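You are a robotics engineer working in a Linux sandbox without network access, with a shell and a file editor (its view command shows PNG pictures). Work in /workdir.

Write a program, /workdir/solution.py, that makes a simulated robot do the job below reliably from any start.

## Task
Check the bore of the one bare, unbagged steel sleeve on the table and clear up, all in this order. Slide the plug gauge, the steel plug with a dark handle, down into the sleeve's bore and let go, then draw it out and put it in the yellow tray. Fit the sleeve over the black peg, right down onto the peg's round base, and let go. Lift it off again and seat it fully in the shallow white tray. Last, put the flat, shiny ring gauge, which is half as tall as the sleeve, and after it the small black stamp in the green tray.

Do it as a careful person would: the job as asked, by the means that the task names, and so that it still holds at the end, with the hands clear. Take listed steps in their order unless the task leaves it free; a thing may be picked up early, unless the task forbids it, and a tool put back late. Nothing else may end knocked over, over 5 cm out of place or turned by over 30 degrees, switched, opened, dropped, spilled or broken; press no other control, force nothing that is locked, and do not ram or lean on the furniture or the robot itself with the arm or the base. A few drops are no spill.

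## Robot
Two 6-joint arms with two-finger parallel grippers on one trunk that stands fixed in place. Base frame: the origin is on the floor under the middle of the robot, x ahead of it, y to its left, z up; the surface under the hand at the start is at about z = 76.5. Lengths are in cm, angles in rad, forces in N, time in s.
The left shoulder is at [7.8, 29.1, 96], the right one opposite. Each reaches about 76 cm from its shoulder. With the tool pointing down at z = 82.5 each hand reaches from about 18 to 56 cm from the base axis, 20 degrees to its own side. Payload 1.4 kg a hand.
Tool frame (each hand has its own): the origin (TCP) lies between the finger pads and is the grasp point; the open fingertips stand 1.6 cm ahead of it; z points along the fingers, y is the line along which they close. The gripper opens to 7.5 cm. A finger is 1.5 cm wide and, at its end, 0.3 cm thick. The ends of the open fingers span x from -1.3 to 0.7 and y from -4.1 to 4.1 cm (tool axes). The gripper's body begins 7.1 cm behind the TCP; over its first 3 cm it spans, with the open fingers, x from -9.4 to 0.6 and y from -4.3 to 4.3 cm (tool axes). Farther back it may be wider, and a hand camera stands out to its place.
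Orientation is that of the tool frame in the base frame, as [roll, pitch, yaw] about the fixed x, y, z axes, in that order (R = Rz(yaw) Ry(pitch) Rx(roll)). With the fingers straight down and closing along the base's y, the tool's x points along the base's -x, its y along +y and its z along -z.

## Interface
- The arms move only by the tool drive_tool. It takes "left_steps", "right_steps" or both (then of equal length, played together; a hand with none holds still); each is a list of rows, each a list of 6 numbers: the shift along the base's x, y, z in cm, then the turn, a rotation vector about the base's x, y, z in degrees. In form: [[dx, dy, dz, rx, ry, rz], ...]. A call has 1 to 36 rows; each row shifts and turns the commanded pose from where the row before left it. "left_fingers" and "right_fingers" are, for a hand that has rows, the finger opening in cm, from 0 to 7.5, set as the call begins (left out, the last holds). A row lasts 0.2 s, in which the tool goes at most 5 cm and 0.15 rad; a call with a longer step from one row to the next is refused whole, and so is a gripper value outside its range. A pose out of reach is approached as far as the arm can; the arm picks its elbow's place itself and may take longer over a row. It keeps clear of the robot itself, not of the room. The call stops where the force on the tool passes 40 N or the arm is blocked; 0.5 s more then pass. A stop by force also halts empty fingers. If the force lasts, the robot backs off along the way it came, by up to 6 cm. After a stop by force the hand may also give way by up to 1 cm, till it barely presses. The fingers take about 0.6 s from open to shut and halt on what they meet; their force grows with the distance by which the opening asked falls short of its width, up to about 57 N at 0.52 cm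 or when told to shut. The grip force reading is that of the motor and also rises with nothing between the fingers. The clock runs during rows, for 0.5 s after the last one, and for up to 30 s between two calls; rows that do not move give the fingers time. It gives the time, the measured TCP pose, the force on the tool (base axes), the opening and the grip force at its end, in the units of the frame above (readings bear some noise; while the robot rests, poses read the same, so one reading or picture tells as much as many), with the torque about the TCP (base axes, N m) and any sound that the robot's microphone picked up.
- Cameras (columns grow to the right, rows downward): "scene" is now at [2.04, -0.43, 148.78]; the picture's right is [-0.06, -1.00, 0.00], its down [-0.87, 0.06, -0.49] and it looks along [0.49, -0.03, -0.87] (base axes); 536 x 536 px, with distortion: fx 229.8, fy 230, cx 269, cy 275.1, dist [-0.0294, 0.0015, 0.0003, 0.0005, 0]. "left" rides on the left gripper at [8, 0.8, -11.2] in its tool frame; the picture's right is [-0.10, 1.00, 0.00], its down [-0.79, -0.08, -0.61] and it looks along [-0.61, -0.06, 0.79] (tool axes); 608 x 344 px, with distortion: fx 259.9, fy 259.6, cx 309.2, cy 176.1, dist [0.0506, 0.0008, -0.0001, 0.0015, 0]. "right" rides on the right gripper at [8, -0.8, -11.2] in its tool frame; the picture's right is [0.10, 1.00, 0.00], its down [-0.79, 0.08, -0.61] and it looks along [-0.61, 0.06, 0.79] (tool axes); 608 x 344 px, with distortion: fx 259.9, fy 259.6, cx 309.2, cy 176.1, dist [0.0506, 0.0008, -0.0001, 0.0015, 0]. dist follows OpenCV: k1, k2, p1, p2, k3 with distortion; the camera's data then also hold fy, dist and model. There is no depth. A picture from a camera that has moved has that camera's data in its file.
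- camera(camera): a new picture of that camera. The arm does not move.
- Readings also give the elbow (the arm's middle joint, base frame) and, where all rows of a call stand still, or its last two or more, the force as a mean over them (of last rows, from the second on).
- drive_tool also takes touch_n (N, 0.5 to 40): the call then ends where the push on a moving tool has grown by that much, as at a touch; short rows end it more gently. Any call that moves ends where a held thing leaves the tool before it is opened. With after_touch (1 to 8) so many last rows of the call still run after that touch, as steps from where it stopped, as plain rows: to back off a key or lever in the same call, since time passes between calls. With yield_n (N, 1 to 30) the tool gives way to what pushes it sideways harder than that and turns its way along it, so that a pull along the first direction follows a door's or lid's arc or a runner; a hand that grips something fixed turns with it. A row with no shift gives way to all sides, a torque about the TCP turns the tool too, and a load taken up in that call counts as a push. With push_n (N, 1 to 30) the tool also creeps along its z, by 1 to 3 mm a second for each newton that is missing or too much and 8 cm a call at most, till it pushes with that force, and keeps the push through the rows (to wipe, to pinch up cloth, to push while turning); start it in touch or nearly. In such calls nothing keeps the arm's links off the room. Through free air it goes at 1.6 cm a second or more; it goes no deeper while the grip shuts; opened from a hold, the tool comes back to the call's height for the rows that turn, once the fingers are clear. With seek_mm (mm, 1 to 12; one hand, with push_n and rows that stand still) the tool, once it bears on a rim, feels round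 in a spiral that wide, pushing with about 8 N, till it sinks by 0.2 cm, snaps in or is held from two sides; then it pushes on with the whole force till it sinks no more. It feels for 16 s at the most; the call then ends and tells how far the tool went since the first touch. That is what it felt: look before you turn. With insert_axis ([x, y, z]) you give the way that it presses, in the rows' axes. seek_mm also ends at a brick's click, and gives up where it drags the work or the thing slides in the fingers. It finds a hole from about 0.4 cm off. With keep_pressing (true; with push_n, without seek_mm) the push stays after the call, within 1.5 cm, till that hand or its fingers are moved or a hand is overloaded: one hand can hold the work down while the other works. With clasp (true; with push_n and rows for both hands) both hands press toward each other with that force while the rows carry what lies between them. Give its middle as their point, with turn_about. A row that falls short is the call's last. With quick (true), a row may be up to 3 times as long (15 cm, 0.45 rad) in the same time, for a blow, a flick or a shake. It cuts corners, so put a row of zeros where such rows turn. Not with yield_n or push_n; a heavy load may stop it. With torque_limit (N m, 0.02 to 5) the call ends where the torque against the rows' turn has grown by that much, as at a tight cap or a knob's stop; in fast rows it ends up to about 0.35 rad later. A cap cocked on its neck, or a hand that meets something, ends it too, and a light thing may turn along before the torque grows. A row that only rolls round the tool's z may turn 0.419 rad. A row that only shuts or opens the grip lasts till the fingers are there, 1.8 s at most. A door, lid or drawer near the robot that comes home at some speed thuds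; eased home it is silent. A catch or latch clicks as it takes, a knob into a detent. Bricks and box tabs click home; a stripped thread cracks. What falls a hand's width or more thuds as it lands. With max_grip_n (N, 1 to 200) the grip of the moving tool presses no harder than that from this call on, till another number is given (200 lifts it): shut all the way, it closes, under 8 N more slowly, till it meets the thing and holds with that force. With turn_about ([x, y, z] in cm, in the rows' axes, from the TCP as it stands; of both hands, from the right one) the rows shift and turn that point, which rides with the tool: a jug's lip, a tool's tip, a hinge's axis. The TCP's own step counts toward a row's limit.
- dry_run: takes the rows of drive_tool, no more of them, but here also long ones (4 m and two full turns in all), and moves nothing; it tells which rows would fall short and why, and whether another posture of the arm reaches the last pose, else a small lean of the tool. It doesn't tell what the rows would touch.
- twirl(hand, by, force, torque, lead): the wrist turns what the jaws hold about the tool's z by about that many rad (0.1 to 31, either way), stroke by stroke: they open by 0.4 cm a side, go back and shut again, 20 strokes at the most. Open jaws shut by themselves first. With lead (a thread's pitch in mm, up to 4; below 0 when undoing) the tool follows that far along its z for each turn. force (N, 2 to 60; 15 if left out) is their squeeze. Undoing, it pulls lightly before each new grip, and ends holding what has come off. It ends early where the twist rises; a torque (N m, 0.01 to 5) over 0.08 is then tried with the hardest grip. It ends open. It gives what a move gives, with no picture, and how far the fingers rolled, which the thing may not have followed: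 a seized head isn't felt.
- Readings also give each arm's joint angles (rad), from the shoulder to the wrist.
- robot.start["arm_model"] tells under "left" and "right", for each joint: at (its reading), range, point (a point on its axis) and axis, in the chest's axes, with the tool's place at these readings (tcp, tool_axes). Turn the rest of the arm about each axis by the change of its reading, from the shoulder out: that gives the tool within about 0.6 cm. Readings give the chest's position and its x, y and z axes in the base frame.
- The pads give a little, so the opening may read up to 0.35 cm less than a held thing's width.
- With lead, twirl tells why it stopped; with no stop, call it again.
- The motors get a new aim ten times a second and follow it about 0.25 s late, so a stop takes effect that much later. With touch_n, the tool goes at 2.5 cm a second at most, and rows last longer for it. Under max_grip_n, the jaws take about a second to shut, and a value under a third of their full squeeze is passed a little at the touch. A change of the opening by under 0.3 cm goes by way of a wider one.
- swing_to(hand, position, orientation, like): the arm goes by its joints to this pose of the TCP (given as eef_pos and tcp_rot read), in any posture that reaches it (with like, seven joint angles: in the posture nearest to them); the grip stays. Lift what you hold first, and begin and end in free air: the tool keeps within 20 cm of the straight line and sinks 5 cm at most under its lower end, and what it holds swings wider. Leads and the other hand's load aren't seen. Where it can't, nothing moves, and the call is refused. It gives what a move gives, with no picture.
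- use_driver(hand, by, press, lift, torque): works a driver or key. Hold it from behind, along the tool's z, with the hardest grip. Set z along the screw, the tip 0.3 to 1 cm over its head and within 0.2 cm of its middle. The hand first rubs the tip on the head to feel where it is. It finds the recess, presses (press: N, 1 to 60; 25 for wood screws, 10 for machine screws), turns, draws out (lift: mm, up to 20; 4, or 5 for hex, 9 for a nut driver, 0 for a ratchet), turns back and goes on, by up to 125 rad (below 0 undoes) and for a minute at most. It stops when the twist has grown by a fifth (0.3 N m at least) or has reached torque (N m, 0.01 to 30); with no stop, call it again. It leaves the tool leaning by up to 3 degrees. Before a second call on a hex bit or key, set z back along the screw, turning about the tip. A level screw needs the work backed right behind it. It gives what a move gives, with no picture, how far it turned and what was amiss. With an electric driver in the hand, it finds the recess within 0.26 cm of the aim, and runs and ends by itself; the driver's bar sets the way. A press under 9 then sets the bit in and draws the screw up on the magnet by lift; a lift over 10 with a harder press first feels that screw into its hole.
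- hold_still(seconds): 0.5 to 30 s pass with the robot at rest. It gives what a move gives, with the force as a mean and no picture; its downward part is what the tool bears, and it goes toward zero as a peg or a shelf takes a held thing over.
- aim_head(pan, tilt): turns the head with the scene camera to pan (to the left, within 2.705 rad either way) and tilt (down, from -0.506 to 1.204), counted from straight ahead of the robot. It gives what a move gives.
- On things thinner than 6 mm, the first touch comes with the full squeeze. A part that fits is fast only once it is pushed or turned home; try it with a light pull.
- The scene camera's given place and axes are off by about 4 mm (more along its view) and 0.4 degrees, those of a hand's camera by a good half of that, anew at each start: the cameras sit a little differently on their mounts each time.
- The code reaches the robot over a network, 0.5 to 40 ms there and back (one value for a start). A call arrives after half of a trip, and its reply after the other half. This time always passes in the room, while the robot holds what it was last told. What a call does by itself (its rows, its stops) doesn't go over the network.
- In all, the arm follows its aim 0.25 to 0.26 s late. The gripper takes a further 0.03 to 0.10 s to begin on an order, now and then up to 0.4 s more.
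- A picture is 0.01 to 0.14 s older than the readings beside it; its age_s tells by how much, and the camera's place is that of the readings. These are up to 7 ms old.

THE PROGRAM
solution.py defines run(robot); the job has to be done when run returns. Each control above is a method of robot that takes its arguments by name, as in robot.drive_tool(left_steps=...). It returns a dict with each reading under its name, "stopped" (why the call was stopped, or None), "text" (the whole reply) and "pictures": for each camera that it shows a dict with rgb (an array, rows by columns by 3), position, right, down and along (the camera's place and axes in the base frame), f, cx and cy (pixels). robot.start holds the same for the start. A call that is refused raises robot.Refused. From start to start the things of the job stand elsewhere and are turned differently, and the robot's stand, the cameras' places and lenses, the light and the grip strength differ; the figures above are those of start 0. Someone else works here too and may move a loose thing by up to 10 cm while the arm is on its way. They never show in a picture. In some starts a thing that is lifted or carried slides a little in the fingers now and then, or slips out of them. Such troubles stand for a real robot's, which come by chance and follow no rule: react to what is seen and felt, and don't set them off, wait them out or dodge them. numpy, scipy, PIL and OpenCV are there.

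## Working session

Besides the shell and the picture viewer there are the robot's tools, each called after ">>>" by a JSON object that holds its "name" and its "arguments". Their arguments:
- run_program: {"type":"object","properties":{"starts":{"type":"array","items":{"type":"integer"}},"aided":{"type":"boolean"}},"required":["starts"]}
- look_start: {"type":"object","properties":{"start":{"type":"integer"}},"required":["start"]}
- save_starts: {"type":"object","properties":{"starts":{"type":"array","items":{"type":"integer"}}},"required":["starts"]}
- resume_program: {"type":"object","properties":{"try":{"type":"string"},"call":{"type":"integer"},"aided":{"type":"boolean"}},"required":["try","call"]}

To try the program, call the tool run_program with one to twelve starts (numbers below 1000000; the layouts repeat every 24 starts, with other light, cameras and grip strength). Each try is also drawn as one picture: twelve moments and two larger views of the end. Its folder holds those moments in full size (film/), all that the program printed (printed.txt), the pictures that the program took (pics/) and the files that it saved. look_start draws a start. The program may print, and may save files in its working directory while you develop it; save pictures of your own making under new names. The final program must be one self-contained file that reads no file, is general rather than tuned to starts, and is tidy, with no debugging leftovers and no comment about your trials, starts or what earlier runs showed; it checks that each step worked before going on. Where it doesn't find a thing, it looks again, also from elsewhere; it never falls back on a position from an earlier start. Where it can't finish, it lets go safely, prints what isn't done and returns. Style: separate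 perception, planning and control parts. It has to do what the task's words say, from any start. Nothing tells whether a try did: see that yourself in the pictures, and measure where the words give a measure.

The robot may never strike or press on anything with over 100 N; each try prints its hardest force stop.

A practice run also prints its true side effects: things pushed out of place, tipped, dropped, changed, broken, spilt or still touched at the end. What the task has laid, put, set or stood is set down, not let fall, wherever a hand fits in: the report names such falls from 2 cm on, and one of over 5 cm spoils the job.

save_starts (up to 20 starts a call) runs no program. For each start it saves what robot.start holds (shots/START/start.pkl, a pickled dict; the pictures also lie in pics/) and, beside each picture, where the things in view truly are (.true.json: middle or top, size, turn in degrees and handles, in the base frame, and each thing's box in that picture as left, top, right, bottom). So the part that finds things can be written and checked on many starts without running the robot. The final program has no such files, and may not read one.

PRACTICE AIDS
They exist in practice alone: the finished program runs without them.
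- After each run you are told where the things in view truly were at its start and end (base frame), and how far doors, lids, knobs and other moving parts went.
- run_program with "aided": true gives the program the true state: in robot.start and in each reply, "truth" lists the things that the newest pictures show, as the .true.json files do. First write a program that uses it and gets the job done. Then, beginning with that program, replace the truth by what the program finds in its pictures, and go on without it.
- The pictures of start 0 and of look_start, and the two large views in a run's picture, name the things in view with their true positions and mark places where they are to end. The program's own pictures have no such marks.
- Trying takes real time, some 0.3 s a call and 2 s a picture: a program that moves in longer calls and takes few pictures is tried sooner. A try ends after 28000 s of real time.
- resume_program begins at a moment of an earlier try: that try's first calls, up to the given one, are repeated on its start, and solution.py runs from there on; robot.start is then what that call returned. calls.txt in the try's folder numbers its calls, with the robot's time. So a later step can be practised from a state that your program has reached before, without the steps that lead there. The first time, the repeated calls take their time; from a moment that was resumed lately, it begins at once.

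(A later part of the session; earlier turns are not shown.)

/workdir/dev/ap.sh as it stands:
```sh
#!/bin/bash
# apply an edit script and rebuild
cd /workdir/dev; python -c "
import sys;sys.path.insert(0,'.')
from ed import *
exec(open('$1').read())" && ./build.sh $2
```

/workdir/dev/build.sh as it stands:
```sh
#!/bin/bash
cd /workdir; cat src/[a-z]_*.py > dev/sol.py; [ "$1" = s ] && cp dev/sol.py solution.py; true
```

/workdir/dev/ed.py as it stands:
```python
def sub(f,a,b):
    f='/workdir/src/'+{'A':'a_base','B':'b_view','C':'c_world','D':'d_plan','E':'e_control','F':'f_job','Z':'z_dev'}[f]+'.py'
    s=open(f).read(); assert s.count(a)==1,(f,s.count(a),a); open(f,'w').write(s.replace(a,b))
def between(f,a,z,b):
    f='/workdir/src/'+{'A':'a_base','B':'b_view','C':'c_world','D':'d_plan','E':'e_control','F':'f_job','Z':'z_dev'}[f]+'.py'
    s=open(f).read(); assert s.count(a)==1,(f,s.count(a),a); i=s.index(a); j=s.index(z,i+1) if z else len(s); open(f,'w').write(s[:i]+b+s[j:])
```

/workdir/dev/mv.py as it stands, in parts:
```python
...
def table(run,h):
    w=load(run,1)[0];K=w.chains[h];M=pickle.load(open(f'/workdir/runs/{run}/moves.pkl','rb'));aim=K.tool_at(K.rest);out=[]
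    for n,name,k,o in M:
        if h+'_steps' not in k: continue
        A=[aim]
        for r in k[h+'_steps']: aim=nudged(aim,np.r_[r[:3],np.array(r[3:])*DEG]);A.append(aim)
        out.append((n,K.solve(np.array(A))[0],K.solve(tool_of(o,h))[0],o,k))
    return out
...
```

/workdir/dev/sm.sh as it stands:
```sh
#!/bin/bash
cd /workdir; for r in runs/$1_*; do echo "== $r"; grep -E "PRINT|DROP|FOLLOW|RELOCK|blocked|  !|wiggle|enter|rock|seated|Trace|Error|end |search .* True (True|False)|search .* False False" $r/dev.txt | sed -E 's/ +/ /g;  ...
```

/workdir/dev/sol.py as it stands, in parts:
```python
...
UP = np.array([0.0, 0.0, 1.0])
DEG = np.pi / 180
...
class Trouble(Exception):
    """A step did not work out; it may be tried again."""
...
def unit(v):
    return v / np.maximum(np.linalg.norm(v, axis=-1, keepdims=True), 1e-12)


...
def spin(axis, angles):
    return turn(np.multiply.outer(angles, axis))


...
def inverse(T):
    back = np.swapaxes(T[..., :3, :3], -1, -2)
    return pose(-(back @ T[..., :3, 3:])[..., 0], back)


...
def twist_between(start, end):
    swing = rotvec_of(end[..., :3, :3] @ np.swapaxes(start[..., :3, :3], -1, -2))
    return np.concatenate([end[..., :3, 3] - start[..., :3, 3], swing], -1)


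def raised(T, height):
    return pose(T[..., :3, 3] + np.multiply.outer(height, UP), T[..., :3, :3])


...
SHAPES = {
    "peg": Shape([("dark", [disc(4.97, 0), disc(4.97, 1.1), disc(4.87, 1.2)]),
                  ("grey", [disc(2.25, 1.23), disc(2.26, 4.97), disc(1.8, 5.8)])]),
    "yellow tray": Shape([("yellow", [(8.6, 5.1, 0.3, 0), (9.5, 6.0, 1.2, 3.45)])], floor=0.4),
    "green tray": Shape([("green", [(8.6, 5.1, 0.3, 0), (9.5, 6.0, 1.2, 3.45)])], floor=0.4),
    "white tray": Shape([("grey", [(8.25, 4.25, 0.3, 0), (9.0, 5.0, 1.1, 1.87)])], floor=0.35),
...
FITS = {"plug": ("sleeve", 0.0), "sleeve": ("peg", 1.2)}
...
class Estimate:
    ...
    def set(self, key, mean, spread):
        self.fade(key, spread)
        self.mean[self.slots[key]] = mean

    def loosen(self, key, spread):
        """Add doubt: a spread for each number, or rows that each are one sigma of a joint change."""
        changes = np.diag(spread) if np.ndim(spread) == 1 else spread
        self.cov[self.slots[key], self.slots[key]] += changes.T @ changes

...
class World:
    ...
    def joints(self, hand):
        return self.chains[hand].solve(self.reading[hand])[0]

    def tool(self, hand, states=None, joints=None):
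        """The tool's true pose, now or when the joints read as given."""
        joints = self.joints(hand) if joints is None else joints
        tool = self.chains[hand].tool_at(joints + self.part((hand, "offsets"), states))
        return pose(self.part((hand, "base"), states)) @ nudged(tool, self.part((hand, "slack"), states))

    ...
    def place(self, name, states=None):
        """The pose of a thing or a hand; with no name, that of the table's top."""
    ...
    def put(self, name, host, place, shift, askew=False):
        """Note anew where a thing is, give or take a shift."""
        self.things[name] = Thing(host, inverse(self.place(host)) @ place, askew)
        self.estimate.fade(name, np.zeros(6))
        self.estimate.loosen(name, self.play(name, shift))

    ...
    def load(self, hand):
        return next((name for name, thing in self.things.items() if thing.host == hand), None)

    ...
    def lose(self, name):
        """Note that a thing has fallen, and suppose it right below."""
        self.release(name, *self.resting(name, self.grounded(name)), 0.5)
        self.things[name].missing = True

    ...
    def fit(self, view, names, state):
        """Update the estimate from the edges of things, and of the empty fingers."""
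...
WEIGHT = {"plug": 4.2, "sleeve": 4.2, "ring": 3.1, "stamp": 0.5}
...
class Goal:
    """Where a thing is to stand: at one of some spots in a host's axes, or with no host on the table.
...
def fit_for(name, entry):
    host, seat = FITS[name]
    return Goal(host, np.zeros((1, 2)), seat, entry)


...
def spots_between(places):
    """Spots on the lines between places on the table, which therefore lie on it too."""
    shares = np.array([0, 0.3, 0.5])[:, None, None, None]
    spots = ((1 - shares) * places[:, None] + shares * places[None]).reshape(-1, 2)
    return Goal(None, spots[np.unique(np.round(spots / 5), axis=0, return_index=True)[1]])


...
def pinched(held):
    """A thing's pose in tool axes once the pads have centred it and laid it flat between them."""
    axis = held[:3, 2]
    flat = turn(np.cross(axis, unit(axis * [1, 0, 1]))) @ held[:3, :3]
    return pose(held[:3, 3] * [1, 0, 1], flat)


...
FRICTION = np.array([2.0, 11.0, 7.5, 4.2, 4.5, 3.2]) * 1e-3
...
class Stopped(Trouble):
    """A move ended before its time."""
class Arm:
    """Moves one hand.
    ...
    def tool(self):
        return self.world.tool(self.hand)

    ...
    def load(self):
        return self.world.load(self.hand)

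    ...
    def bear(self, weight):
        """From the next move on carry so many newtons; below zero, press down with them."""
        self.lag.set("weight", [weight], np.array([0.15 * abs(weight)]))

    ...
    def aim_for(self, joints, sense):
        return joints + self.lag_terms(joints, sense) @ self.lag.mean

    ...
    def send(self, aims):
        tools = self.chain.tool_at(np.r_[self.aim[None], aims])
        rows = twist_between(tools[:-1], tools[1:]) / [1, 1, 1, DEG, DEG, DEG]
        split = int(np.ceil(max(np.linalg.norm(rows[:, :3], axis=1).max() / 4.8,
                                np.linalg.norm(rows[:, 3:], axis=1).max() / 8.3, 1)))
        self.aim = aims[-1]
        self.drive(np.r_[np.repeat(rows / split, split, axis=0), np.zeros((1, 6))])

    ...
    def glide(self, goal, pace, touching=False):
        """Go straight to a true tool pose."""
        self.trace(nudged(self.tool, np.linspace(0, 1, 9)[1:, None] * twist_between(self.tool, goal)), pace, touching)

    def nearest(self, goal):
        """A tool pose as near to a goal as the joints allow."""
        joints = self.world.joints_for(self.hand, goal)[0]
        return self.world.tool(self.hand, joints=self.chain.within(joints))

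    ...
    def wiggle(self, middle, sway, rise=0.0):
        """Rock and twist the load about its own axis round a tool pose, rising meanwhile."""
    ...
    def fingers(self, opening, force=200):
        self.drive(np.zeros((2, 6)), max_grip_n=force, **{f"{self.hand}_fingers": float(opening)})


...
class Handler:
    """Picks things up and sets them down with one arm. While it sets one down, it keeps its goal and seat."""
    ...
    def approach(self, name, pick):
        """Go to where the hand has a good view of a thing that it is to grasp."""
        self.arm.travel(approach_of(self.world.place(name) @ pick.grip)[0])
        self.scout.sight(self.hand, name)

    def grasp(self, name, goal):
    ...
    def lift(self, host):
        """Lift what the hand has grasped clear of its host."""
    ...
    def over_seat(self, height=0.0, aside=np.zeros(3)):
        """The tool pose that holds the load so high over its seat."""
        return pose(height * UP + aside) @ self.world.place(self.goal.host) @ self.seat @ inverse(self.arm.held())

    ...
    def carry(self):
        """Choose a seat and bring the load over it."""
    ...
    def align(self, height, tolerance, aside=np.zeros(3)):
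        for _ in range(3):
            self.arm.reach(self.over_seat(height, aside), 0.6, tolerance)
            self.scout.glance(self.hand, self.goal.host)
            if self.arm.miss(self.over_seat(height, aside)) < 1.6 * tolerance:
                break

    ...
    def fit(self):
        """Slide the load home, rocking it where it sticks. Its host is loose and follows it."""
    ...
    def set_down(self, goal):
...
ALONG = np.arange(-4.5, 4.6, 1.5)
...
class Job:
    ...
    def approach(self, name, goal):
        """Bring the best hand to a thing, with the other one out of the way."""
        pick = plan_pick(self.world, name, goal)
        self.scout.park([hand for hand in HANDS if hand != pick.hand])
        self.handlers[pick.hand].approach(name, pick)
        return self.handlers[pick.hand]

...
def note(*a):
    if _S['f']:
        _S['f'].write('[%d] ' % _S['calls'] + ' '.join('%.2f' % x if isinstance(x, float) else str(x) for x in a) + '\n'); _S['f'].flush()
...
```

```bash
cd /workdir; for s in 48 50 51 52 53; do echo == $s; grep -E "PRINT|DROP|finds .*, (None|'[a-z ]*'), .* [1-9][0-9]*\)|blocked|  !|harness|seat |settle (0\.[3-9]|[1-9])" runs/018_start$s/dev.txt | grep -v "^\[[0-9]\] " | sed -E 's/Trying to [^:]*: //; s/ +/ /g' | cut -c1-150 | grep -v "seat 0\.[0-9]" | head -32; done
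```

```text
== 48
[78] seat 1.45 [0. 0. 1.2] 0.00
[114] DROP sleeve [45.9 -7.02 85.73] 0.23
[117] PRINT the sleeve has slipped out of the fingers.
[120] finds sleeve [(0.54, None, [42.8, -9.4, 82.3], 16), (0.43, None, [43.8, -9.8, 82.2], 33), (0.42, 'peg', [44.0, -9.6, 82.0], 37)]
[165] DROP ring [35.29 33.65 82.28] 0.37
[168] PRINT the ring has slipped out of the fingers.
[211] DROP stamp [46.73 20.18 82.72] 0.66
[214] PRINT the stamp has slipped out of the fingers.
[217] finds stamp [(0.39, 'green tray', [49.6, 14.1, 78.7], 65), (0.38, None, [46.3, 13.7, 79.5], 44), (0.3, 'green tray', [44.7, 19.3, 76.9], 0)]
[219] finds stamp [(0.36, None, [46.4, 32.1, 77.3], 42), (0.26, None, [42.7, 18.6, 80.8], 94), (0.25, 'green tray', [46.1, 13.7, 77.7], 9)]
[221] finds stamp [(0.61, 'green tray', [45.1, 21.0, 79.5], 91), (0.38, None, [46.7, 14.9, 80.7], 47), (0.36, None, [41.3, 19.1, 80.4], 101)]
== 50
[21] DROP plug [ 40.28 -12.75 83.8 ] 27.59
[24] PRINT the plug has slipped out of the fingers.
[27] finds plug [(0.5, 'sleeve', [40.2, -10.2, 77.5], 9), (0.5, None, [40.2, -10.2, 77.4], 9), (0.47, 'sleeve', [39.3, -11.1, 79.3], 10)]
[97] seat 1.26 [0. 0. 1.2] 0.00
[136] DROP sleeve [51.96 -5.98 85.55] 0.58
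[139] PRINT the sleeve has slipped out of the fingers.
[142] finds sleeve [(0.48, None, [56.2, 3.6, 76.5], 0), (0.43, None, [47.4, -9.7, 81.5], 16), (0.37, None, [48.1, -10.2, 81.5], 34)]
[149] PRINT the sleeve has been moved.
[153] finds sleeve [(0.59, None, [50.5, 2.0, 76.5], 0), (0.49, None, [47.7, -9.4, 81.9], 14), (0.46, None, [47.8, -9.1, 82.0], 20)]
[228] blocked [ 1.2 -29.01 128.05 -51.42 2.6 -3.05]
[229] harness the hand has met something
[229] DROP stamp [50.44 9.92 79.82] 12.36
[231] ! drive_tool None ['left hand out of reach, approached as far as the arm can: row 1 (row 1: joint 4 at its end (1 is at the shoulder); short by 
[232] PRINT the stamp has slipped out of the fingers.
[234] ! drive_tool None ["left hand out of reach, approached as far as the arm can: row 2 (row 2: the arm can't take that pose from this posture; shor
[234] PRINT a pose was out of reach.
[235] blocked [ 2.08 43.72 -31.99 41. 5.8 -0.13]
[236] PRINT the hand has met something.
[237] blocked [ -1.64 52.87 -18.86 27.16 -5.6 -9.13]
[238] PRINT the hand has met something.
[239] blocked [ -2.12 53.9 -17.39 29.72 5.15 -6.23]
[240] PRINT the hand has met something.
[241] blocked [ -2.62 37.56 9.73 17.06 3.24 -11.67]
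[242] PRINT the hand has met something.
[243] blocked [ -2.25 58.76 -23.17 36.32 2.82 -0.59]
[244] PRINT the hand has met something.
[245] blocked [ 1.49 60.36 -27.58 38.44 4.75 2.88]
[246] PRINT the hand has met something.
[257] PRINT Not done: put the stamp in the green tray.
== 51
[46] DROP plug [35.72 0.26 83.77] 26.37
[49] PRINT the plug has slipped out of the fingers.
[52] finds plug [(0.28, None, [43.5, 14.2, 77.8], 45), (0.27, None, [49.1, 12.3, 78.5], 65), (0.22, None, [25.6, -0.1, 78.9], 97)]
[54] finds plug [(0.35, None, [24.1, -9.2, 79.2], 88), (0.32, None, [32.1, -2.8, 81.1], 115), (0.32, 'green tray', [43.2, 13.4, 77.8], 39)]
[56] finds plug [(0.22, None, [49.2, 1.8, 79.3], 92), (0.2, None, [34.6, -2.4, 78.6], 32), (0.15, None, [35.5, -1.2, 77.2], 22)]
[58] finds plug [(0.38, None, [32.5, -2.9, 80.9], 104), (0.37, None, [32.4, -3.0, 81.2], 103), (0.34, None, [33.1, -2.1, 81.0], 24)]
[62] PRINT the plug is not where it was.
[64] finds plug [(0.3, None, [41.4, 12.8, 79.3], 44), (0.29, None, [49.0, 12.3, 78.5], 58), (0.26, None, [23.3, 0.1, 81.4], 98)]
[66] finds plug [(0.4, None, [32.4, -3.0, 81.6], 116), (0.38, None, [32.4, -3.0, 81.5], 116), (0.31, None, [42.4, 12.0, 79.8], 50)]
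[78] ! drive_tool stopped in row 36 (right hand): the held thing left the tool; the commanded pose is now the measured one ['stopped in row 36 (right 
[78] PRINT the plug has slipped out of the fingers.
[83] finds plug [(0.61, None, [33.7, -0.9, 82.7], 118), (0.26, None, [42.0, 14.0, 77.9], 41), (0.2, None, [36.4, 13.3, 80.8], 81)]
[130] DROP sleeve [ 32.47 -10.34 82.07] 0.61
[133] PRINT the sleeve has slipped out of the fingers.
[136] finds sleeve [(0.56, None, [31.8, -10.8, 76.5], 0), (0.56, None, [31.8, -10.8, 76.5], 0), (0.25, None, [42.9, -14.5, 79.0], 21)]
[142] PRINT the sleeve has been moved.
[146] finds sleeve [(0.57, None, [32.9, -4.5, 76.5], 0), (0.31, None, [31.8, -6.2, 76.5], 0), (0.24, None, [43.8, -14.7, 78.1], 25)]
[161] seat 1.01 [0. 0. 1.2] 0.00
[173] ! drive_tool stopped in row 3 (right hand): the force on the tool passed its limit at 40 N (the readings are from after the stop); the commanded
[173] PRINT stopped in row 3 (right hand): the force on the tool passed its limit at 40 N (the readings are from after the stop); the commanded pose i
[174] ! drive_tool None ['stops so far: 1, the hardest at 40 N']
[175] ! drive_tool None ['stops so far: 1, the hardest at 40 N']
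[176] ! drive_tool None ['stops so far: 1, the hardest at 40 N']
[177] ! drive_tool None ['stops so far: 1, the hardest at 40 N']
[179] ! drive_tool None ['stops so far: 1, the hardest at 40 N']
[180] ! drive_tool None ['stops so far: 1, the hardest at 40 N']
[181] ! drive_tool None ['stops so far: 1, the hardest at 40 N']
[183] ! drive_tool None ['stops so far: 1, the hardest at 40 N']
[185] ! drive_tool None ['stops so far: 1, the hardest at 40 N']
[187] ! drive_tool None ['stops so far: 1, the hardest at 40 N']
[188] ! drive_tool None ['stops so far: 1, the hardest at 40 N']
[190] ! drive_tool None ['stops so far: 1, the hardest at 40 N']
== 52
[21] DROP plug [37.45 2.77 83.13] 0.50
[22] ! drive_tool None ['heard: thud']
[23] ! drive_tool None ['right hand out of reach, approached as far as the arm can: row 3 (row 3: joint 4 at its end (1 is at the shoulder); short by 
[24] PRINT the plug has slipped out of the fingers.
[26] blocked [ -1.6 33.15 -146.7 115.74 -4.01 0.76]
[27] PRINT the hand has met something.
[28] blocked [ 0.5 -0.73 -67.6 79.42 -1.48 -8.6 ]
[29] PRINT the hand has met something.
[30] blocked [ 0.41 -3. -65.86 69.83 1.42 -3.95]
[31] PRINT the hand has met something.
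[32] blocked [ 0.26 -2.14 -64.42 67.63 4.21 -3.83]
[33] PRINT the hand has met something.
[34] blocked [ 1.46 -7.18 -58.48 66.69 -4.13 -0.63]
[35] PRINT the hand has met something.
[36] blocked [ 0.27 -5.24 -68.34 74.61 -4.16 -1.09]
[37] PRINT the hand has met something.
[38] blocked [ 0.89 -8.08 -53.07 62.23 4.4 1.53]
[39] PRINT the hand has met something.
[40] blocked [ 1.6 17.89 -78.3 66.56 -10.44 -14.24]
[41] PRINT Not done: slide the plug gauge into the sleeve.
[41] PRINT Not done: put the plug gauge in the yellow tray.
[41] PRINT Not done: fit the sleeve over the peg.
[41] PRINT Not done: seat the sleeve in the white tray.
[41] PRINT Not done: put the ring gauge in the green tray.
[41] PRINT Not done: put the stamp in the green tray.
== 53
[19] DROP plug [26.14 -2.49 83.84] 25.98
[22] PRINT the plug has slipped out of the fingers.
[25] finds plug [(0.46, None, [28.5, -4.1, 78.2], 13), (0.35, 'sleeve', [28.0, -4.8, 79.7], 9), (0.27, 'sleeve', [28.1, -5.1, 79.4], 9)]
[98] DROP sleeve [28.8 -3.57 82.13] 1.22
[101] PRINT the sleeve has slipped out of the fingers.
[118] seat 1.34 [0. 0. 1.2] 0.00
[184] DROP ring [45.64 31.71 82.8 ] 0.68
[187] PRINT the ring has slipped out of the fingers.
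[190] finds ring [(0.78, 'green tray', [46.8, 31.9, 76.8], 4), (0.77, 'green tray', [46.7, 31.9, 76.9], 0), (0.77, 'green tray', [46.7, 31.9, 76.9], 0
[230] DROP stamp [40.58 26.62 83.54] 26.18
[233] PRINT the stamp has slipped out of the fingers.
[236] finds stamp [(0.4, None, [41.1, 27.5, 78.2], 67), (0.3, 'green tray', [44.0, 28.7, 76.9], 0), (0.3, None, [54.8, -21.6, 76.5], 0)]
[238] finds stamp [(0.36, None, [39.8, 25.6, 82.5], 82), (0.3, 'green tray', [42.7, 25.7, 76.9], 0), (0.29, 'green tray', [45.1, 36.8, 76.9], 0)]
[240] finds stamp [(0.45, 'green tray', [53.2, 31.8, 78.6], 26), (0.42, 'green tray', [46.8, 25.2, 81.0], 66), (0.37, None, [22.9, 22.9, 76.5], 0)]
[245] PRINT the stamp is not where it was.
[247] finds stamp [(0.3, None, [54.5, 24.6, 77.5], 45), (0.29, 'green tray', [41.9, 24.8, 82.6], 91), (0.27, 'green tray', [44.7, 22.9, 79.4], 74)]
[249] finds stamp [(0.3, None, [23.9, 26.8, 76.5], 0), (0.24, 'green tray', [44.8, 36.8, 76.9], 0), (0.22, 'green tray', [45.0, 22.5, 78.7], 45)]
[252] finds stamp [(0.38, None, [22.7, 22.8, 76.5], 0), (0.32, None, [40.7, 29.3, 79.1], 8), (0.32, None, [30.6, 17.2, 76.5], 0)]
[257] PRINT a pose is out of reach.
[260] finds stamp [(0.37, 'green tray', [46.4, 27.1, 81.7], 106), (0.33, 'green tray', [44.4, 24.4, 81.1], 16), (0.29, 'green tray', [44.0, 28.4, 76.9
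[262] finds stamp [(0.58, 'green tray', [52.4, 25.4, 79.5], 31), (0.48, 'green tray', [46.3, 41.1, 78.2], 44), (0.32, 'green tray', [43.4, 35.4, 76.9]
[266] PRINT the stamp is not where it was.
[268] finds stamp [(0.31, 'green tray', [42.1, 24.6, 82.0], 85), (0.28, 'green tray', [44.1, 28.5, 76.9], 0), (0.26, None, [54.7, -21.4, 76.5], 0)]
[270] finds stamp [(0.55, 'green tray', [52.4, 25.4, 79.7], 32), (0.29, None, [24.0, 27.0, 76.5], 0), (0.27, 'green tray', [44.9, 22.4, 79.0], 44)]
[274] PRINT the stamp is not where it was.
[276] finds stamp [(0.32, 'green tray', [44.0, 28.5, 76.9], 0), (0.2, None, [54.9, 24.6, 76.9], 44), (0.17, None, [29.4, 17.0, 76.5], 0)]
[278] finds stamp [(0.39, 'green tray', [52.3, 25.3, 79.6], 31), (0.36, 'green tray', [43.4, 32.8, 81.9], 115), (0.3, None, [24.0, 27.1, 76.5], 0)]
[281] finds stamp [(0.36, None, [22.7, 22.9, 76.5], 0), (0.32, None, [30.6, 17.2, 76.5], 0), (0.27, None, [40.8, 29.7, 78.8], 15)]
[285] finds stamp [(0.43, 'green tray', [47.3, 25.0, 80.6], 64), (0.38, None, [28.0, 15.3, 76.5], 0), (0.33, None, [29.0, 19.0, 76.5], 0)]
[290] PRINT a pose is out of reach.
[293] finds stamp [(0.29, 'green tray', [44.0, 28.5, 76.9], 0), (0.24, None, [54.6, -18.8, 76.5], 0), (0.22, 'green tray', [44.6, 23.5, 79.9], 75)]
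[295] finds stamp [(0.43, None, [46.6, 41.8, 77.6], 45), (0.35, None, [40.0, 26.3, 81.5], 81), (0.35, 'green tray', [46.1, 41.6, 77.5], 42)]
```

```bash
cd /workdir; sed -n '/^\[221\]/,$p' runs/018_start48/dev.txt | grep -v reach | cut -c1-190 | head -40; echo; sed -n '/^\[161\] seat/,/^\[183\]/p' runs/018_start51/dev.txt | grep -v "stops so far" | cut -c1-170; grep -A12 "DROP stamp" runs/018_start51/dev.txt | grep -v "stops so far"| cut -c1-200;  grep  "finds stamp" runs/018_start51/dev.txt | tail -4 | cut -c1-150
```

```text
[221] look 74 left d0.22/0.5 peg 0.52/0.5 gre 0.78/0.7 sta? 0.03/0.9[-0.6 1.8 0.6 t92/0] rin 0.85/1.0[-0.1 0.0 0.0]
[221] finds stamp [(0.61, 'green tray', [45.1, 21.0, 79.5], 91), (0.38, None, [46.7, 14.9, 80.7], 47), (0.36, None, [41.3, 19.1, 80.4], 101)]
[221] search stamp False True
[222] look 75 scene d0.00/0.0 peg 0.53/1.0 yel 0.59/0.9 gre 0.58/0.8 whi 0.55/0.9 sta 0.46/0.9[-0.2 0.1 -0.0 t92/92] rin 0.80/0.8[-0.1 0.0 0.0] sle 0.41/1.0[-0.4 0.1 0.0 t180/0] plu 0.53/1.0
[222] cost 1.55
[222] plan stamp green tray left pitch 20 heading -53 w 2.34
[224] look 76 left d0.23/0.5 gre 0.75/0.6 whi 0.49/0.7 sta 0.61/1.0[-0.2 0.2 0.0 t92/93] rin 0.86/0.4[-0.1 -0.1 0.0] sle? 0.30/1.0[-0.4 0.1 0.0 t180/0]
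[224] cost 1.48
[224] plan stamp green tray left pitch 20 heading -53 w 2.34
[225]   fingers left 5.34 -> 5.38 0.10 t 390.90
[227] look 77 left d0.21/0.7 peg 0.62/0.4[-0.3 -0.1 -0.0] gre 0.75/0.5 whi 0.46/0.5 sta 0.58/1.0[-0.2 0.2 0.0 t92/93] rin 0.86/0.4[-0.1 -0.1 0.0] sle 0.40/0.7[-0.4 0.1 0.0 t180/0]
[229] look 78 left d0.04/0.2 gre 0.73/0.4 whi 0.51/0.4 sta 0.44/1.0[-0.1 0.1 -0.0 t92/92] rin 0.84/0.7[-0.1 -0.0 0.0]
[230]   fingers left 0.00 -> 2.41 56.70 t 397.20
[232] lift [-0.08 -0.02  5.61 -0.    0.    0.  ] [0.51]
[233] look 79 left d0.10/0.2 peg 0.49/0.7[-0.2 -0.0 -0.0] gre 0.78/0.4 sta 0.74/0.7[-0.2 0.1 0.0 t92/92] rin 0.89/0.3[-0.1 -0.1 0.0] sle? 0.25/0.3[-0.4 0.1 0.0 t180/0] plu 0.38/0.3[-0.5 0.1 
[233] seat 0.79 [-4.5   3.4   3.28] 90.00
[235] look 80 left d0.24/0.4 gre 0.75/0.4 whi 0.43/0.6 sta 0.63/0.7[-0.1 -0.1 -0.0 t90/90] rin 0.86/0.8[-0.1 -0.1 0.0] sle 0.50/1.0[-0.4 0.3 0.0 t180/0]
[237] look 81 left d0.18/0.2 gre 0.75/0.4 whi 0.47/0.6 sta 0.65/0.7[0.0 0.0 -0.1 t89/89] rin 0.83/0.9[-0.1 -0.0 0.0] sle 0.51/0.9[-0.4 0.4 0.0 t180/0]
[239] look 82 left d0.07/0.4 gre 0.73/0.4 whi 0.50/0.5 sta 0.61/0.7[-0.1 -0.0 0.0 t90/90] rin 0.79/1.0[-0.1 -0.1 0.0] sle 0.55/0.7[-0.4 0.4 0.0 t180/0]
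[240] down 0.01 [ 0.1  0.1 -0.   0.  -0.   0. ]
[241] settle 0.03
[242] look 83 left d0.16/0.3 gre 0.60/0.5 whi 0.49/0.5 sta 0.60/0.7[-0.1 -0.0 -0.0 t90/90] rin 0.81/1.0[-0.1 -0.1 0.0] sle 0.54/0.7[-0.5 0.3 0.0 t180/0]
[242] seated -0.02
[244]   fingers left 5.41 -> 5.41 0.10 t 418.60
[247] look 84 left d0.10/0.4 gre 0.73/0.6 whi 0.50/0.7 sta 0.58/1.0[-0.1 -0.1 0.1 t92/90] rin 0.79/1.0[-0.1 -0.1 0.0] sle 0.52/1.0[-0.5 0.3 0.0 t180/0]
[249] look 85 scene d0.00/0.0 peg 0.54/1.0 yel 0.60/0.9 gre 0.60/1.0 whi 0.55/0.9 sta 0.40/1.0[-0.1 0.0 0.1 t92/90] rin 0.74/1.0[-0.1 -0.0 0.0] sle 0.42/1.0[-0.5 0.2 0.0 t180/0] plu 0.52/1.0
[249] end 521.54 111.40

[161] seat 1.01 [0.  0.  1.2] 0.00
[164] look 59 right d0.40/0.5 peg 0.53/0.4[-0.0 0.2 0.0] gre 0.53/0.5 whi 0.67/0.4 sle 0.51/0.9[-0.1 0.2 0.0 t0/1]
[166]   reach 1.60->0.12 (tol 0.12) in 2
[167] look 60 right d0.11/0.1 peg 0.63/0.4[-0.0 0.1 0.0] gre 0.50/0.4 whi 0.67/0.3 sle 0.57/0.9[-0.1 0.1 0.0 t2/0]
[168] enter 3.77 [-0.05  0.02 -3.77  0.   -0.    0.  ]
[169] wiggle 2.41 [-0.02 -0.07 -2.41 -0.01  0.    0.  ]
[170] look 61 right d0.26/0.1 peg 0.63/0.4[0.1 0.2 0.0] gre 0.43/0.3 sle 0.61/0.9[0.0 0.2 -0.1 t2/0]
[171] wiggle 0.72 [ 0.26  0.05 -0.73  0.01 -0.02  0.  ]
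[172] look 62 right d0.17/0.3 peg 0.49/0.7[-0.1 0.1 0.0] sle 0.54/0.7[-0.1 0.1 0.1 t0/2]
[173] PRINT Trying to fit the sleeve over the peg: stopped in row 3 (right hand): the force on the tool passed its limit at 40 N (the readings are from after the stop); t
[174] draw 1.32 1.39
[175] draw 2.64 2.78
[176] draw 3.96 4.17
[177] draw 5.28 5.48
[178] look 63 right d0.11/0.1 peg 0.58/0.4[-0.1 0.1 0.0] gre 0.49/0.4 whi 0.68/0.3 sle 0.51/0.9[-0.1 0.1 0.2 t0/1]
[178] seat 0.45 [37.16 -5.48  0.  ] 0.00
[182] look 64 right d0.16/0.3 peg 0.55/1.0[-0.1 0.1 0.0] sle 0.59/0.9[-0.0 0.1 0.2 t2/0]
[323] DROP stamp [32.47 19.79 82.53] 19.44
[324]   fingers left 7.50 -> 7.50 0.00 t 594.70
[326]   fingers left 0.00 -> 0.00 40.00 t 597.20
[326] PRINT Trying to put the stamp in the green tray: the stamp has slipped out of the fingers.
[327]   fingers left 7.50 -> 7.46 0.10 t 598.60
[329] look 115 left d0.14/0.5 yel 0.46/0.6 gre 0.63/0.7 sta? -0.04/1.0[6.5 -3.6 2.1 t92/0] plu 0.56/0.8[-0.1 0.1 -0.1]
[329] finds stamp [(0.46, None, [28.9, 21.9, 77.9], 89), (0.41, None, [28.7, 22.0, 78.1], 81), (0.3, None, [28.3, 27.6, 79.5], 96)]
[329] search stamp False True
[342] finds stamp [(0.55, None, [29.0, 21.7, 78.5], 101), (0.54, None, [29.0, 21.6, 78.4], 101), (0.27, None, [25.8, 23.7, 76.5], 0)]
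[345] finds stamp [(0.48, None, [29.0, 21.7, 78.2], 100), (0.45, None, [29.0, 21.6, 78.2], 101), (0.27, None, [52.1, 45.8, 76.5], 0)]
[348] finds stamp [(0.46, None, [29.0, 21.7, 78.1], 101), (0.36, None, [28.8, 21.9, 77.4], 88), (0.29, None, [25.8, 23.8, 76.5], 0)]
[351] finds stamp [(0.47, None, [29.0, 21.7, 78.1], 100), (0.45, None, [29.0, 21.7, 78.2], 101), (0.29, None, [26.8, 23.2, 76.5], 0)]
```

```bash
cd /workdir; cat > /tmp/t.py <<'EOF'
import pickle,numpy as np
for r,a,b in [('018_start51',166,175)]:
    for c,n,k,o in pickle.load(open('runs/'+r+'/moves.pkl','rb')):
        if a<=c<=b:
            h='left' if 'left_steps' in k else 'right';R=np.array(k[h+'_steps'])
            print('  ',c,'rows',len(R),'sum',R.sum(0)[:3].round(1),'first',R[:3,:3].round(2).tolist(),'t %.1f'%o['clock'],'pos',o[h+'_eef_pos'],'F',o[h+'_ft_force'],'J',o[h+'_joint angles'])
# distribution of force readings
import glob
big=[]
for r in sorted(glob.glob('runs/01[578]_*')):
    F=[(np.linalg.norm(o[('left' if 'left_steps' in k else 'right')+'_ft_force']),c) for c,n,k,o in pickle.load(open(r+'/moves.pkl','rb'))]
    print(r[5:],'%.0f@%d'%max(F),end='; ')
EOF
python /tmp/t.py; grep -c . runs/018_start48/printed.txt; ls runs/018_start48; python - <<'EOF'
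import pickle
for c,n,k,o in pickle.load(open('/workdir/runs/018_start48/moves.pkl','rb')):
    if 240<=c<=246: h='left';print(c,len(k['left_steps']),k.get('left_fingers'),o['left_eef_pos'],o['left_opening'],[l for l in o['text'].split('\n') if 'heard' in l])
EOF
```

```text
   166 rows 2 sum [0.2 0.2 1.2] first [[0.23, 0.21, 1.22], [0.0, 0.0, 0.0]] t 332.1 pos [45.7, -12.58, 85.16] F [1.8, 1.5, -4.2] J [0.386, 0.855, 0.0, 1.117, 1.133, 1.532, 0.134]
   168 rows 9 sum [-0.2 -0.  -2.5] first [[-0.19, 0.04, -0.65], [-0.12, -0.05, -0.73], [0.02, 0.0, -0.22]] t 335.1 pos [45.87, -12.55, 83.9] F [-0.9, 0.8, -3.3] J [0.384, 0.873, 0.0, 1.133, 1.098, 1.534, 0.136]
   169 rows 17 sum [ 0.1  0.1 -3.9] first [[0.18, 0.06, 0.56], [-0.14, -0.06, -0.78], [0.01, 0.0, -0.28]] t 339.1 pos [45.9, -12.48, 82.55] F [2.0, 1.6, 7.9] J [0.384, 0.881, 0.0, 1.173, 1.042, 1.527, 0.133]
   171 rows 25 sum [0.2 0.  0.8] first [[0.2, -0.01, 1.34], [-0.02, 0.06, -0.03], [0.02, -0.03, -0.04]] t 345.3 pos [45.67, -12.51, 80.57] F [-6.9, -2.3, -3.6] J [0.386, 0.923, 0.0, 1.182, 1.016, 1.529, 0.136]
   173 rows 25 sum [-0.2  0.  -2. ] first [[-0.14, 0.06, -0.63], [-0.08, -0.02, -0.77], [0.02, -0.03, -0.04]] t 346.9 pos [45.73, -12.39, 79.97] F [-1.1, -0.5, -0.1] J [0.386, 0.922, 0.0, 1.208, 0.979, 1.524, 0.129]
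   174 rows 7 sum [0.6 0.3 3.5] first [[0.63, 0.32, 2.33], [-0.01, -0.01, 0.22], [-0.02, -0.01, 0.33]] t 348.9 pos [45.68, -12.43, 81.36] F [0.0, 0.6, -6.6] J [0.386, 0.901, 0.0, 1.187, 1.021, 1.524, 0.129]
   175 rows 7 sum [-0.1 -0.   1.3] first [[-0.22, -0.1, -0.42], [0.16, 0.07, 0.8], [-0.01, 0.0, 0.32]] t 350.9 pos [45.68, -12.42, 82.75] F [-0.6, -0.4, -5.6] J [0.386, 0.89, 0.0, 1.154, 1.072, 1.525, 0.131]
015_start20 9@18; 015_start24 13@76; 015_start25 11@162; 015_start33 15@137; 015_start35 11@114; 015_start39 15@77; 015_start47 12@118; 015_start9 14@49; 017_start64 10@116; 017_start65 14@126; 017_start66 10@118; 017_start67 9@81; 017_start68 14@51; 017_start69 11@160; 017_start70 11@62; 017_start71 13@84; 018_start48 10@79; 018_start49 10@155; 018_start50 13@238; 018_start51 12@241; 018_start52 14@26; 018_start53 11@120; 3
calls.txt
dev.txt
film
film.png
looks
moves.pkl
pics
printed.txt
solution.py
240 8 None [50.17, 17.73, 79.32] 2.41 []
241 4 None [50.13, 17.72, 79.29] 2.41 []
243 4 None [50.13, 17.65, 79.33] 2.41 []
244 2 5.41 [50.13, 17.65, 79.34] 5.41 []
245 8 None [50.0, 17.71, 82.48] 5.41 []
246 7 None [47.41, 17.7, 87.86] 5.41 []
```

```bash
cd /workdir/dev; cat > /tmp/e13.py <<'EOF'
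between('D','def fit_for(name, entry):','def spots_between(','''def goal_for(name, host, along=(0.0,)):
    """The goal of a thing: its close fit, or spots along a tray's floor or on the table."""
    spots = np.outer(along, [1, 0])
    if host and not SHAPES[host].floor:
        return Goal(host, spots, FITS[name][1], ENTRY[name])
    return Goal(host, spots, SHAPES[host].floor if host else 0.0)


''')
sub('D','PITCHES = np.arange','ENTRY = {"plug": 2.2, "sleeve": 4.6}\nPITCHES = np.arange')
between('F','STEPS = [','ATTEMPTS = 8','''STEPS = [(words, name, goal_for(name, *place)) for words, name, *place in [
    ("slide the plug gauge into the sleeve", "plug", "sleeve"),
    ("put the plug gauge in the yellow tray", "plug", "yellow tray", ALONG),
    ("fit the sleeve over the peg", "sleeve", "peg"),
    ("seat the sleeve in the white tray", "sleeve", "white tray", 0.9 * ALONG),
    ("put the ring gauge in the green tray", "ring", "green tray", [-4, -3.2, 3.2, 4]),
    ("put the stamp in the green tray", "stamp", "green tray", ALONG),
]]
''')
sub('F','''    # Setting down.
''','''    def pick_up(self, name, goal):
        """Grasp and lift a thing; if it is seen to slide in the fingers, put it straight back."""
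        thing = self.world.things[name]
        self.grasp(name, goal)
        held, seat = self.arm.held(), inverse(self.world.place(thing.host)) @ self.world.place(name)
        self.lift(thing.host)
        if not thing.askew and np.linalg.norm((self.arm.held() - held)[:3, 3]) > SLIDING:
            self.goal, self.seat = goal_for(name, thing.host), seat
            self.land()
            raise Trouble(f"the {name} has slid in the fingers")

    # Setting down.
''')
sub('F','LIGHT_GRIP = 5\n','LIGHT_GRIP = 5\nSLIDING = 0.9\n')
sub('F','''        self.align(self.goal.depth + 0.8, 0.25)
        self.align(1.0, 0.25)
''','''        for height in (self.goal.depth + 0.8, 1.0):
            if self.height > height:
                self.align(height, 0.25)
''')
between('F','        if goal.depth > goal.entry + 0.5:','    def fit(self):','''        if self.height > goal.depth + 0.7 > goal.entry + 1.2:
            self.align(goal.depth + 0.7, 0.15)
        attempt = 0
        while self.height > goal.entry - 0.4:
            if attempt == 6:
                raise Trouble(f"the {arm.load} does not go into the fit")
            aside = 0.2 * (attempt > 0) * spin(UP, 2.4 * (attempt - 1)) @ unit(arm.tool[:3, 0] * [1, 1, 0])
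            attempt += 1
            arm.bear(WEIGHT[arm.load])
            self.align(goal.entry + 0.55, 0.12, aside)
            arm.glide(self.over_seat(goal.entry - 0.9, aside), 0.25, touching=True)
            note("enter", self.height, twist_between(arm.tool, self.over_seat()))
            if self.height > goal.entry - 0.4:
                arm.bear(0.0)
                arm.wiggle(self.over_seat(self.height, aside), 2.5 * DEG, -0.2)
                note("rock", self.height, twist_between(arm.tool, self.over_seat()))

''')
sub('F','''    def set_down(self, goal):
        world, name, self.goal = self.world, self.arm.load, goal
        self.carry()
''','''    def land(self):
        """Bring the load down onto its seat, make sure that it is there, and let go."""
        world, name, goal = self.world, self.arm.load, self.goal
''')
sub('F','''    # After a trouble.
''','''    def set_down(self, goal):
        self.goal = goal
        self.carry()
        self.land()

    # After a trouble.
''')
sub('F','''            handler = self.approach(name, goal)
            host = self.world.things[name].host
            handler.grasp(name, goal)
            handler.lift(host)
''','''            self.approach(name, goal).pick_up(name, goal)
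''')
sub('E','''            self.send(self.aim_for(after, np.zeros(6))[None])
''','''            self.send(self.aim_for(after, np.zeros(6))[None])
            self.rebase()
''')
sub('E','''                self.aim = self.aim_for(self.world.joints(self.hand), np.zeros(6))
''','''                self.rebase()
''')
sub('E','''    def learn(self, before, sense):''','''    def rebase(self):
        """Suppose that the arm is at rest on its aim, where it is not known what has become of that."""
        self.aim = self.aim_for(self.world.joints(self.hand), np.zeros(6))
        self.lag.loosen("bias", FRICTION)

    def learn(self, before, sense):''')
EOF
./ap.sh /tmp/e13.py
cat > slide.py <<'EOF'


# ---- practice harness: slides and slips at the lift ----
_D = {'done': set(), 'rng': None}
_pick_up, _fingers, _lift = Handler.pick_up, Arm.fingers, Handler.lift
def _h_pick_up(h, name, goal):
    w = h.world
    if _D['rng'] is None: _D['rng'] = np.random.default_rng(int(abs(w.reading['left'][0, 3] + w.reading['right'][1, 3]) * 1e3))
    key = (name, goal.host); _D['mode'] = None
    if key not in _D['done']:
        _D['done'].add(key); _D['mode'] = _D['rng'].choice(['slide', 'slip', 'none'] if name != 'ring' else ['slip', 'none']); _D['name'] = name
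    _pick_up(h, name, goal)
def _h_fingers(a, opening, force=200):
    if opening == 0 and _D.get('mode') == 'slide':
        _D['mode'] = None; up = {'plug': _D['rng'].uniform(1.2, 4), 'sleeve': 1.3, 'stamp': _D['rng'].uniform(1.2, 2.5)}[_D['name']]
        note('DROP slide', _D['name'], up); before = a.tool
        a.glide(raised(a.tool, up), .5); _D['up'] = a.tool[2, 3] - before[2, 3]
    _fingers(a, opening, force)
def _h_lift(h, host):
    _lift(h, host)
    if _D.get('mode') == 'slip':
        _D['mode'] = None; note('DROP slip', h.arm.load)
        a = h.arm; a.robot.drive_tool(**{h.hand + '_steps': [[0] * 6] * 4, h.hand + '_fingers': min(a.opening + .6, 7.5)})
        try: a.glide(a.nearest(raised(a.tool, 1.5)), 1, touching=True)
        except Trouble: pass
        if a.load: a.world.lose(a.load); a.bear(0.)
        raise Stopped('harness: it has slipped out')
Handler.pick_up, Arm.fingers, Handler.lift = _h_pick_up, _h_fingers, _h_lift
EOF
cat sol.py slide.py > ../solution.py; sed -n '/def pick_up/,/# Setting/p' ../src/f_job.py
```

```text
    def pick_up(self, name, goal):
        """Grasp and lift a thing; if it is seen to slide in the fingers, put it straight back."""
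        thing = self.world.things[name]
        self.grasp(name, goal)
        held, seat = self.arm.held(), inverse(self.world.place(thing.host)) @ self.world.place(name)
        self.lift(thing.host)
        if not thing.askew and np.linalg.norm((self.arm.held() - held)[:3, 3]) > SLIDING:
            self.goal, self.seat = goal_for(name, thing.host), seat
            self.land()
            raise Trouble(f"the {name} has slid in the fingers")

    # Setting down.
```

```bash
cd /workdir/dev; cat > /tmp/e14.py <<'EOF'
sub('F','''    def grasp(self, name, goal):
        arm, world = self.arm, self.world
''','''    def line_up(self, name, goal):
        """Bring the open fingers round a thing. Returns the width that they should close to."""
        arm, world = self.arm, self.world
''')
sub('F','''        held = pinched(inverse(arm.tool) @ world.place(name))
        arm.fingers(0.0)
        if not -0.45 < arm.opening - pick.width < 0.8:
            raise Trouble(f"the fingers did not close on the {name}")
        world.put(name, self.hand, arm.tool @ held, 0.08)
''','''        return pick.width
''')
between('F','        thing = self.world.things[name]\n        self.grasp(name, goal)','            self.goal, self.seat = goal_for','''        arm, world = self.arm, self.world
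        width = self.line_up(name, goal)
        thing, place = world.things[name], world.place(name)
        held, seat = pinched(inverse(arm.tool) @ place), inverse(world.place(thing.host)) @ place
        arm.fingers(0.0)
        if not -0.45 < arm.opening - width < 0.8:
            raise Trouble(f"the fingers did not close on the {name}")
        world.put(name, self.hand, arm.tool @ held, 0.08)
        self.lift(thing.host)
        if not thing.askew and np.linalg.norm((arm.held() - held)[:3, 3]) > SLIDING:
''')
EOF
./ap.sh /tmp/e14.py; cat sol.py slide.py > ../solution.py; sed -i 's/|DROP|/|DROP|/' sm.sh
```

```text
(no output)
```

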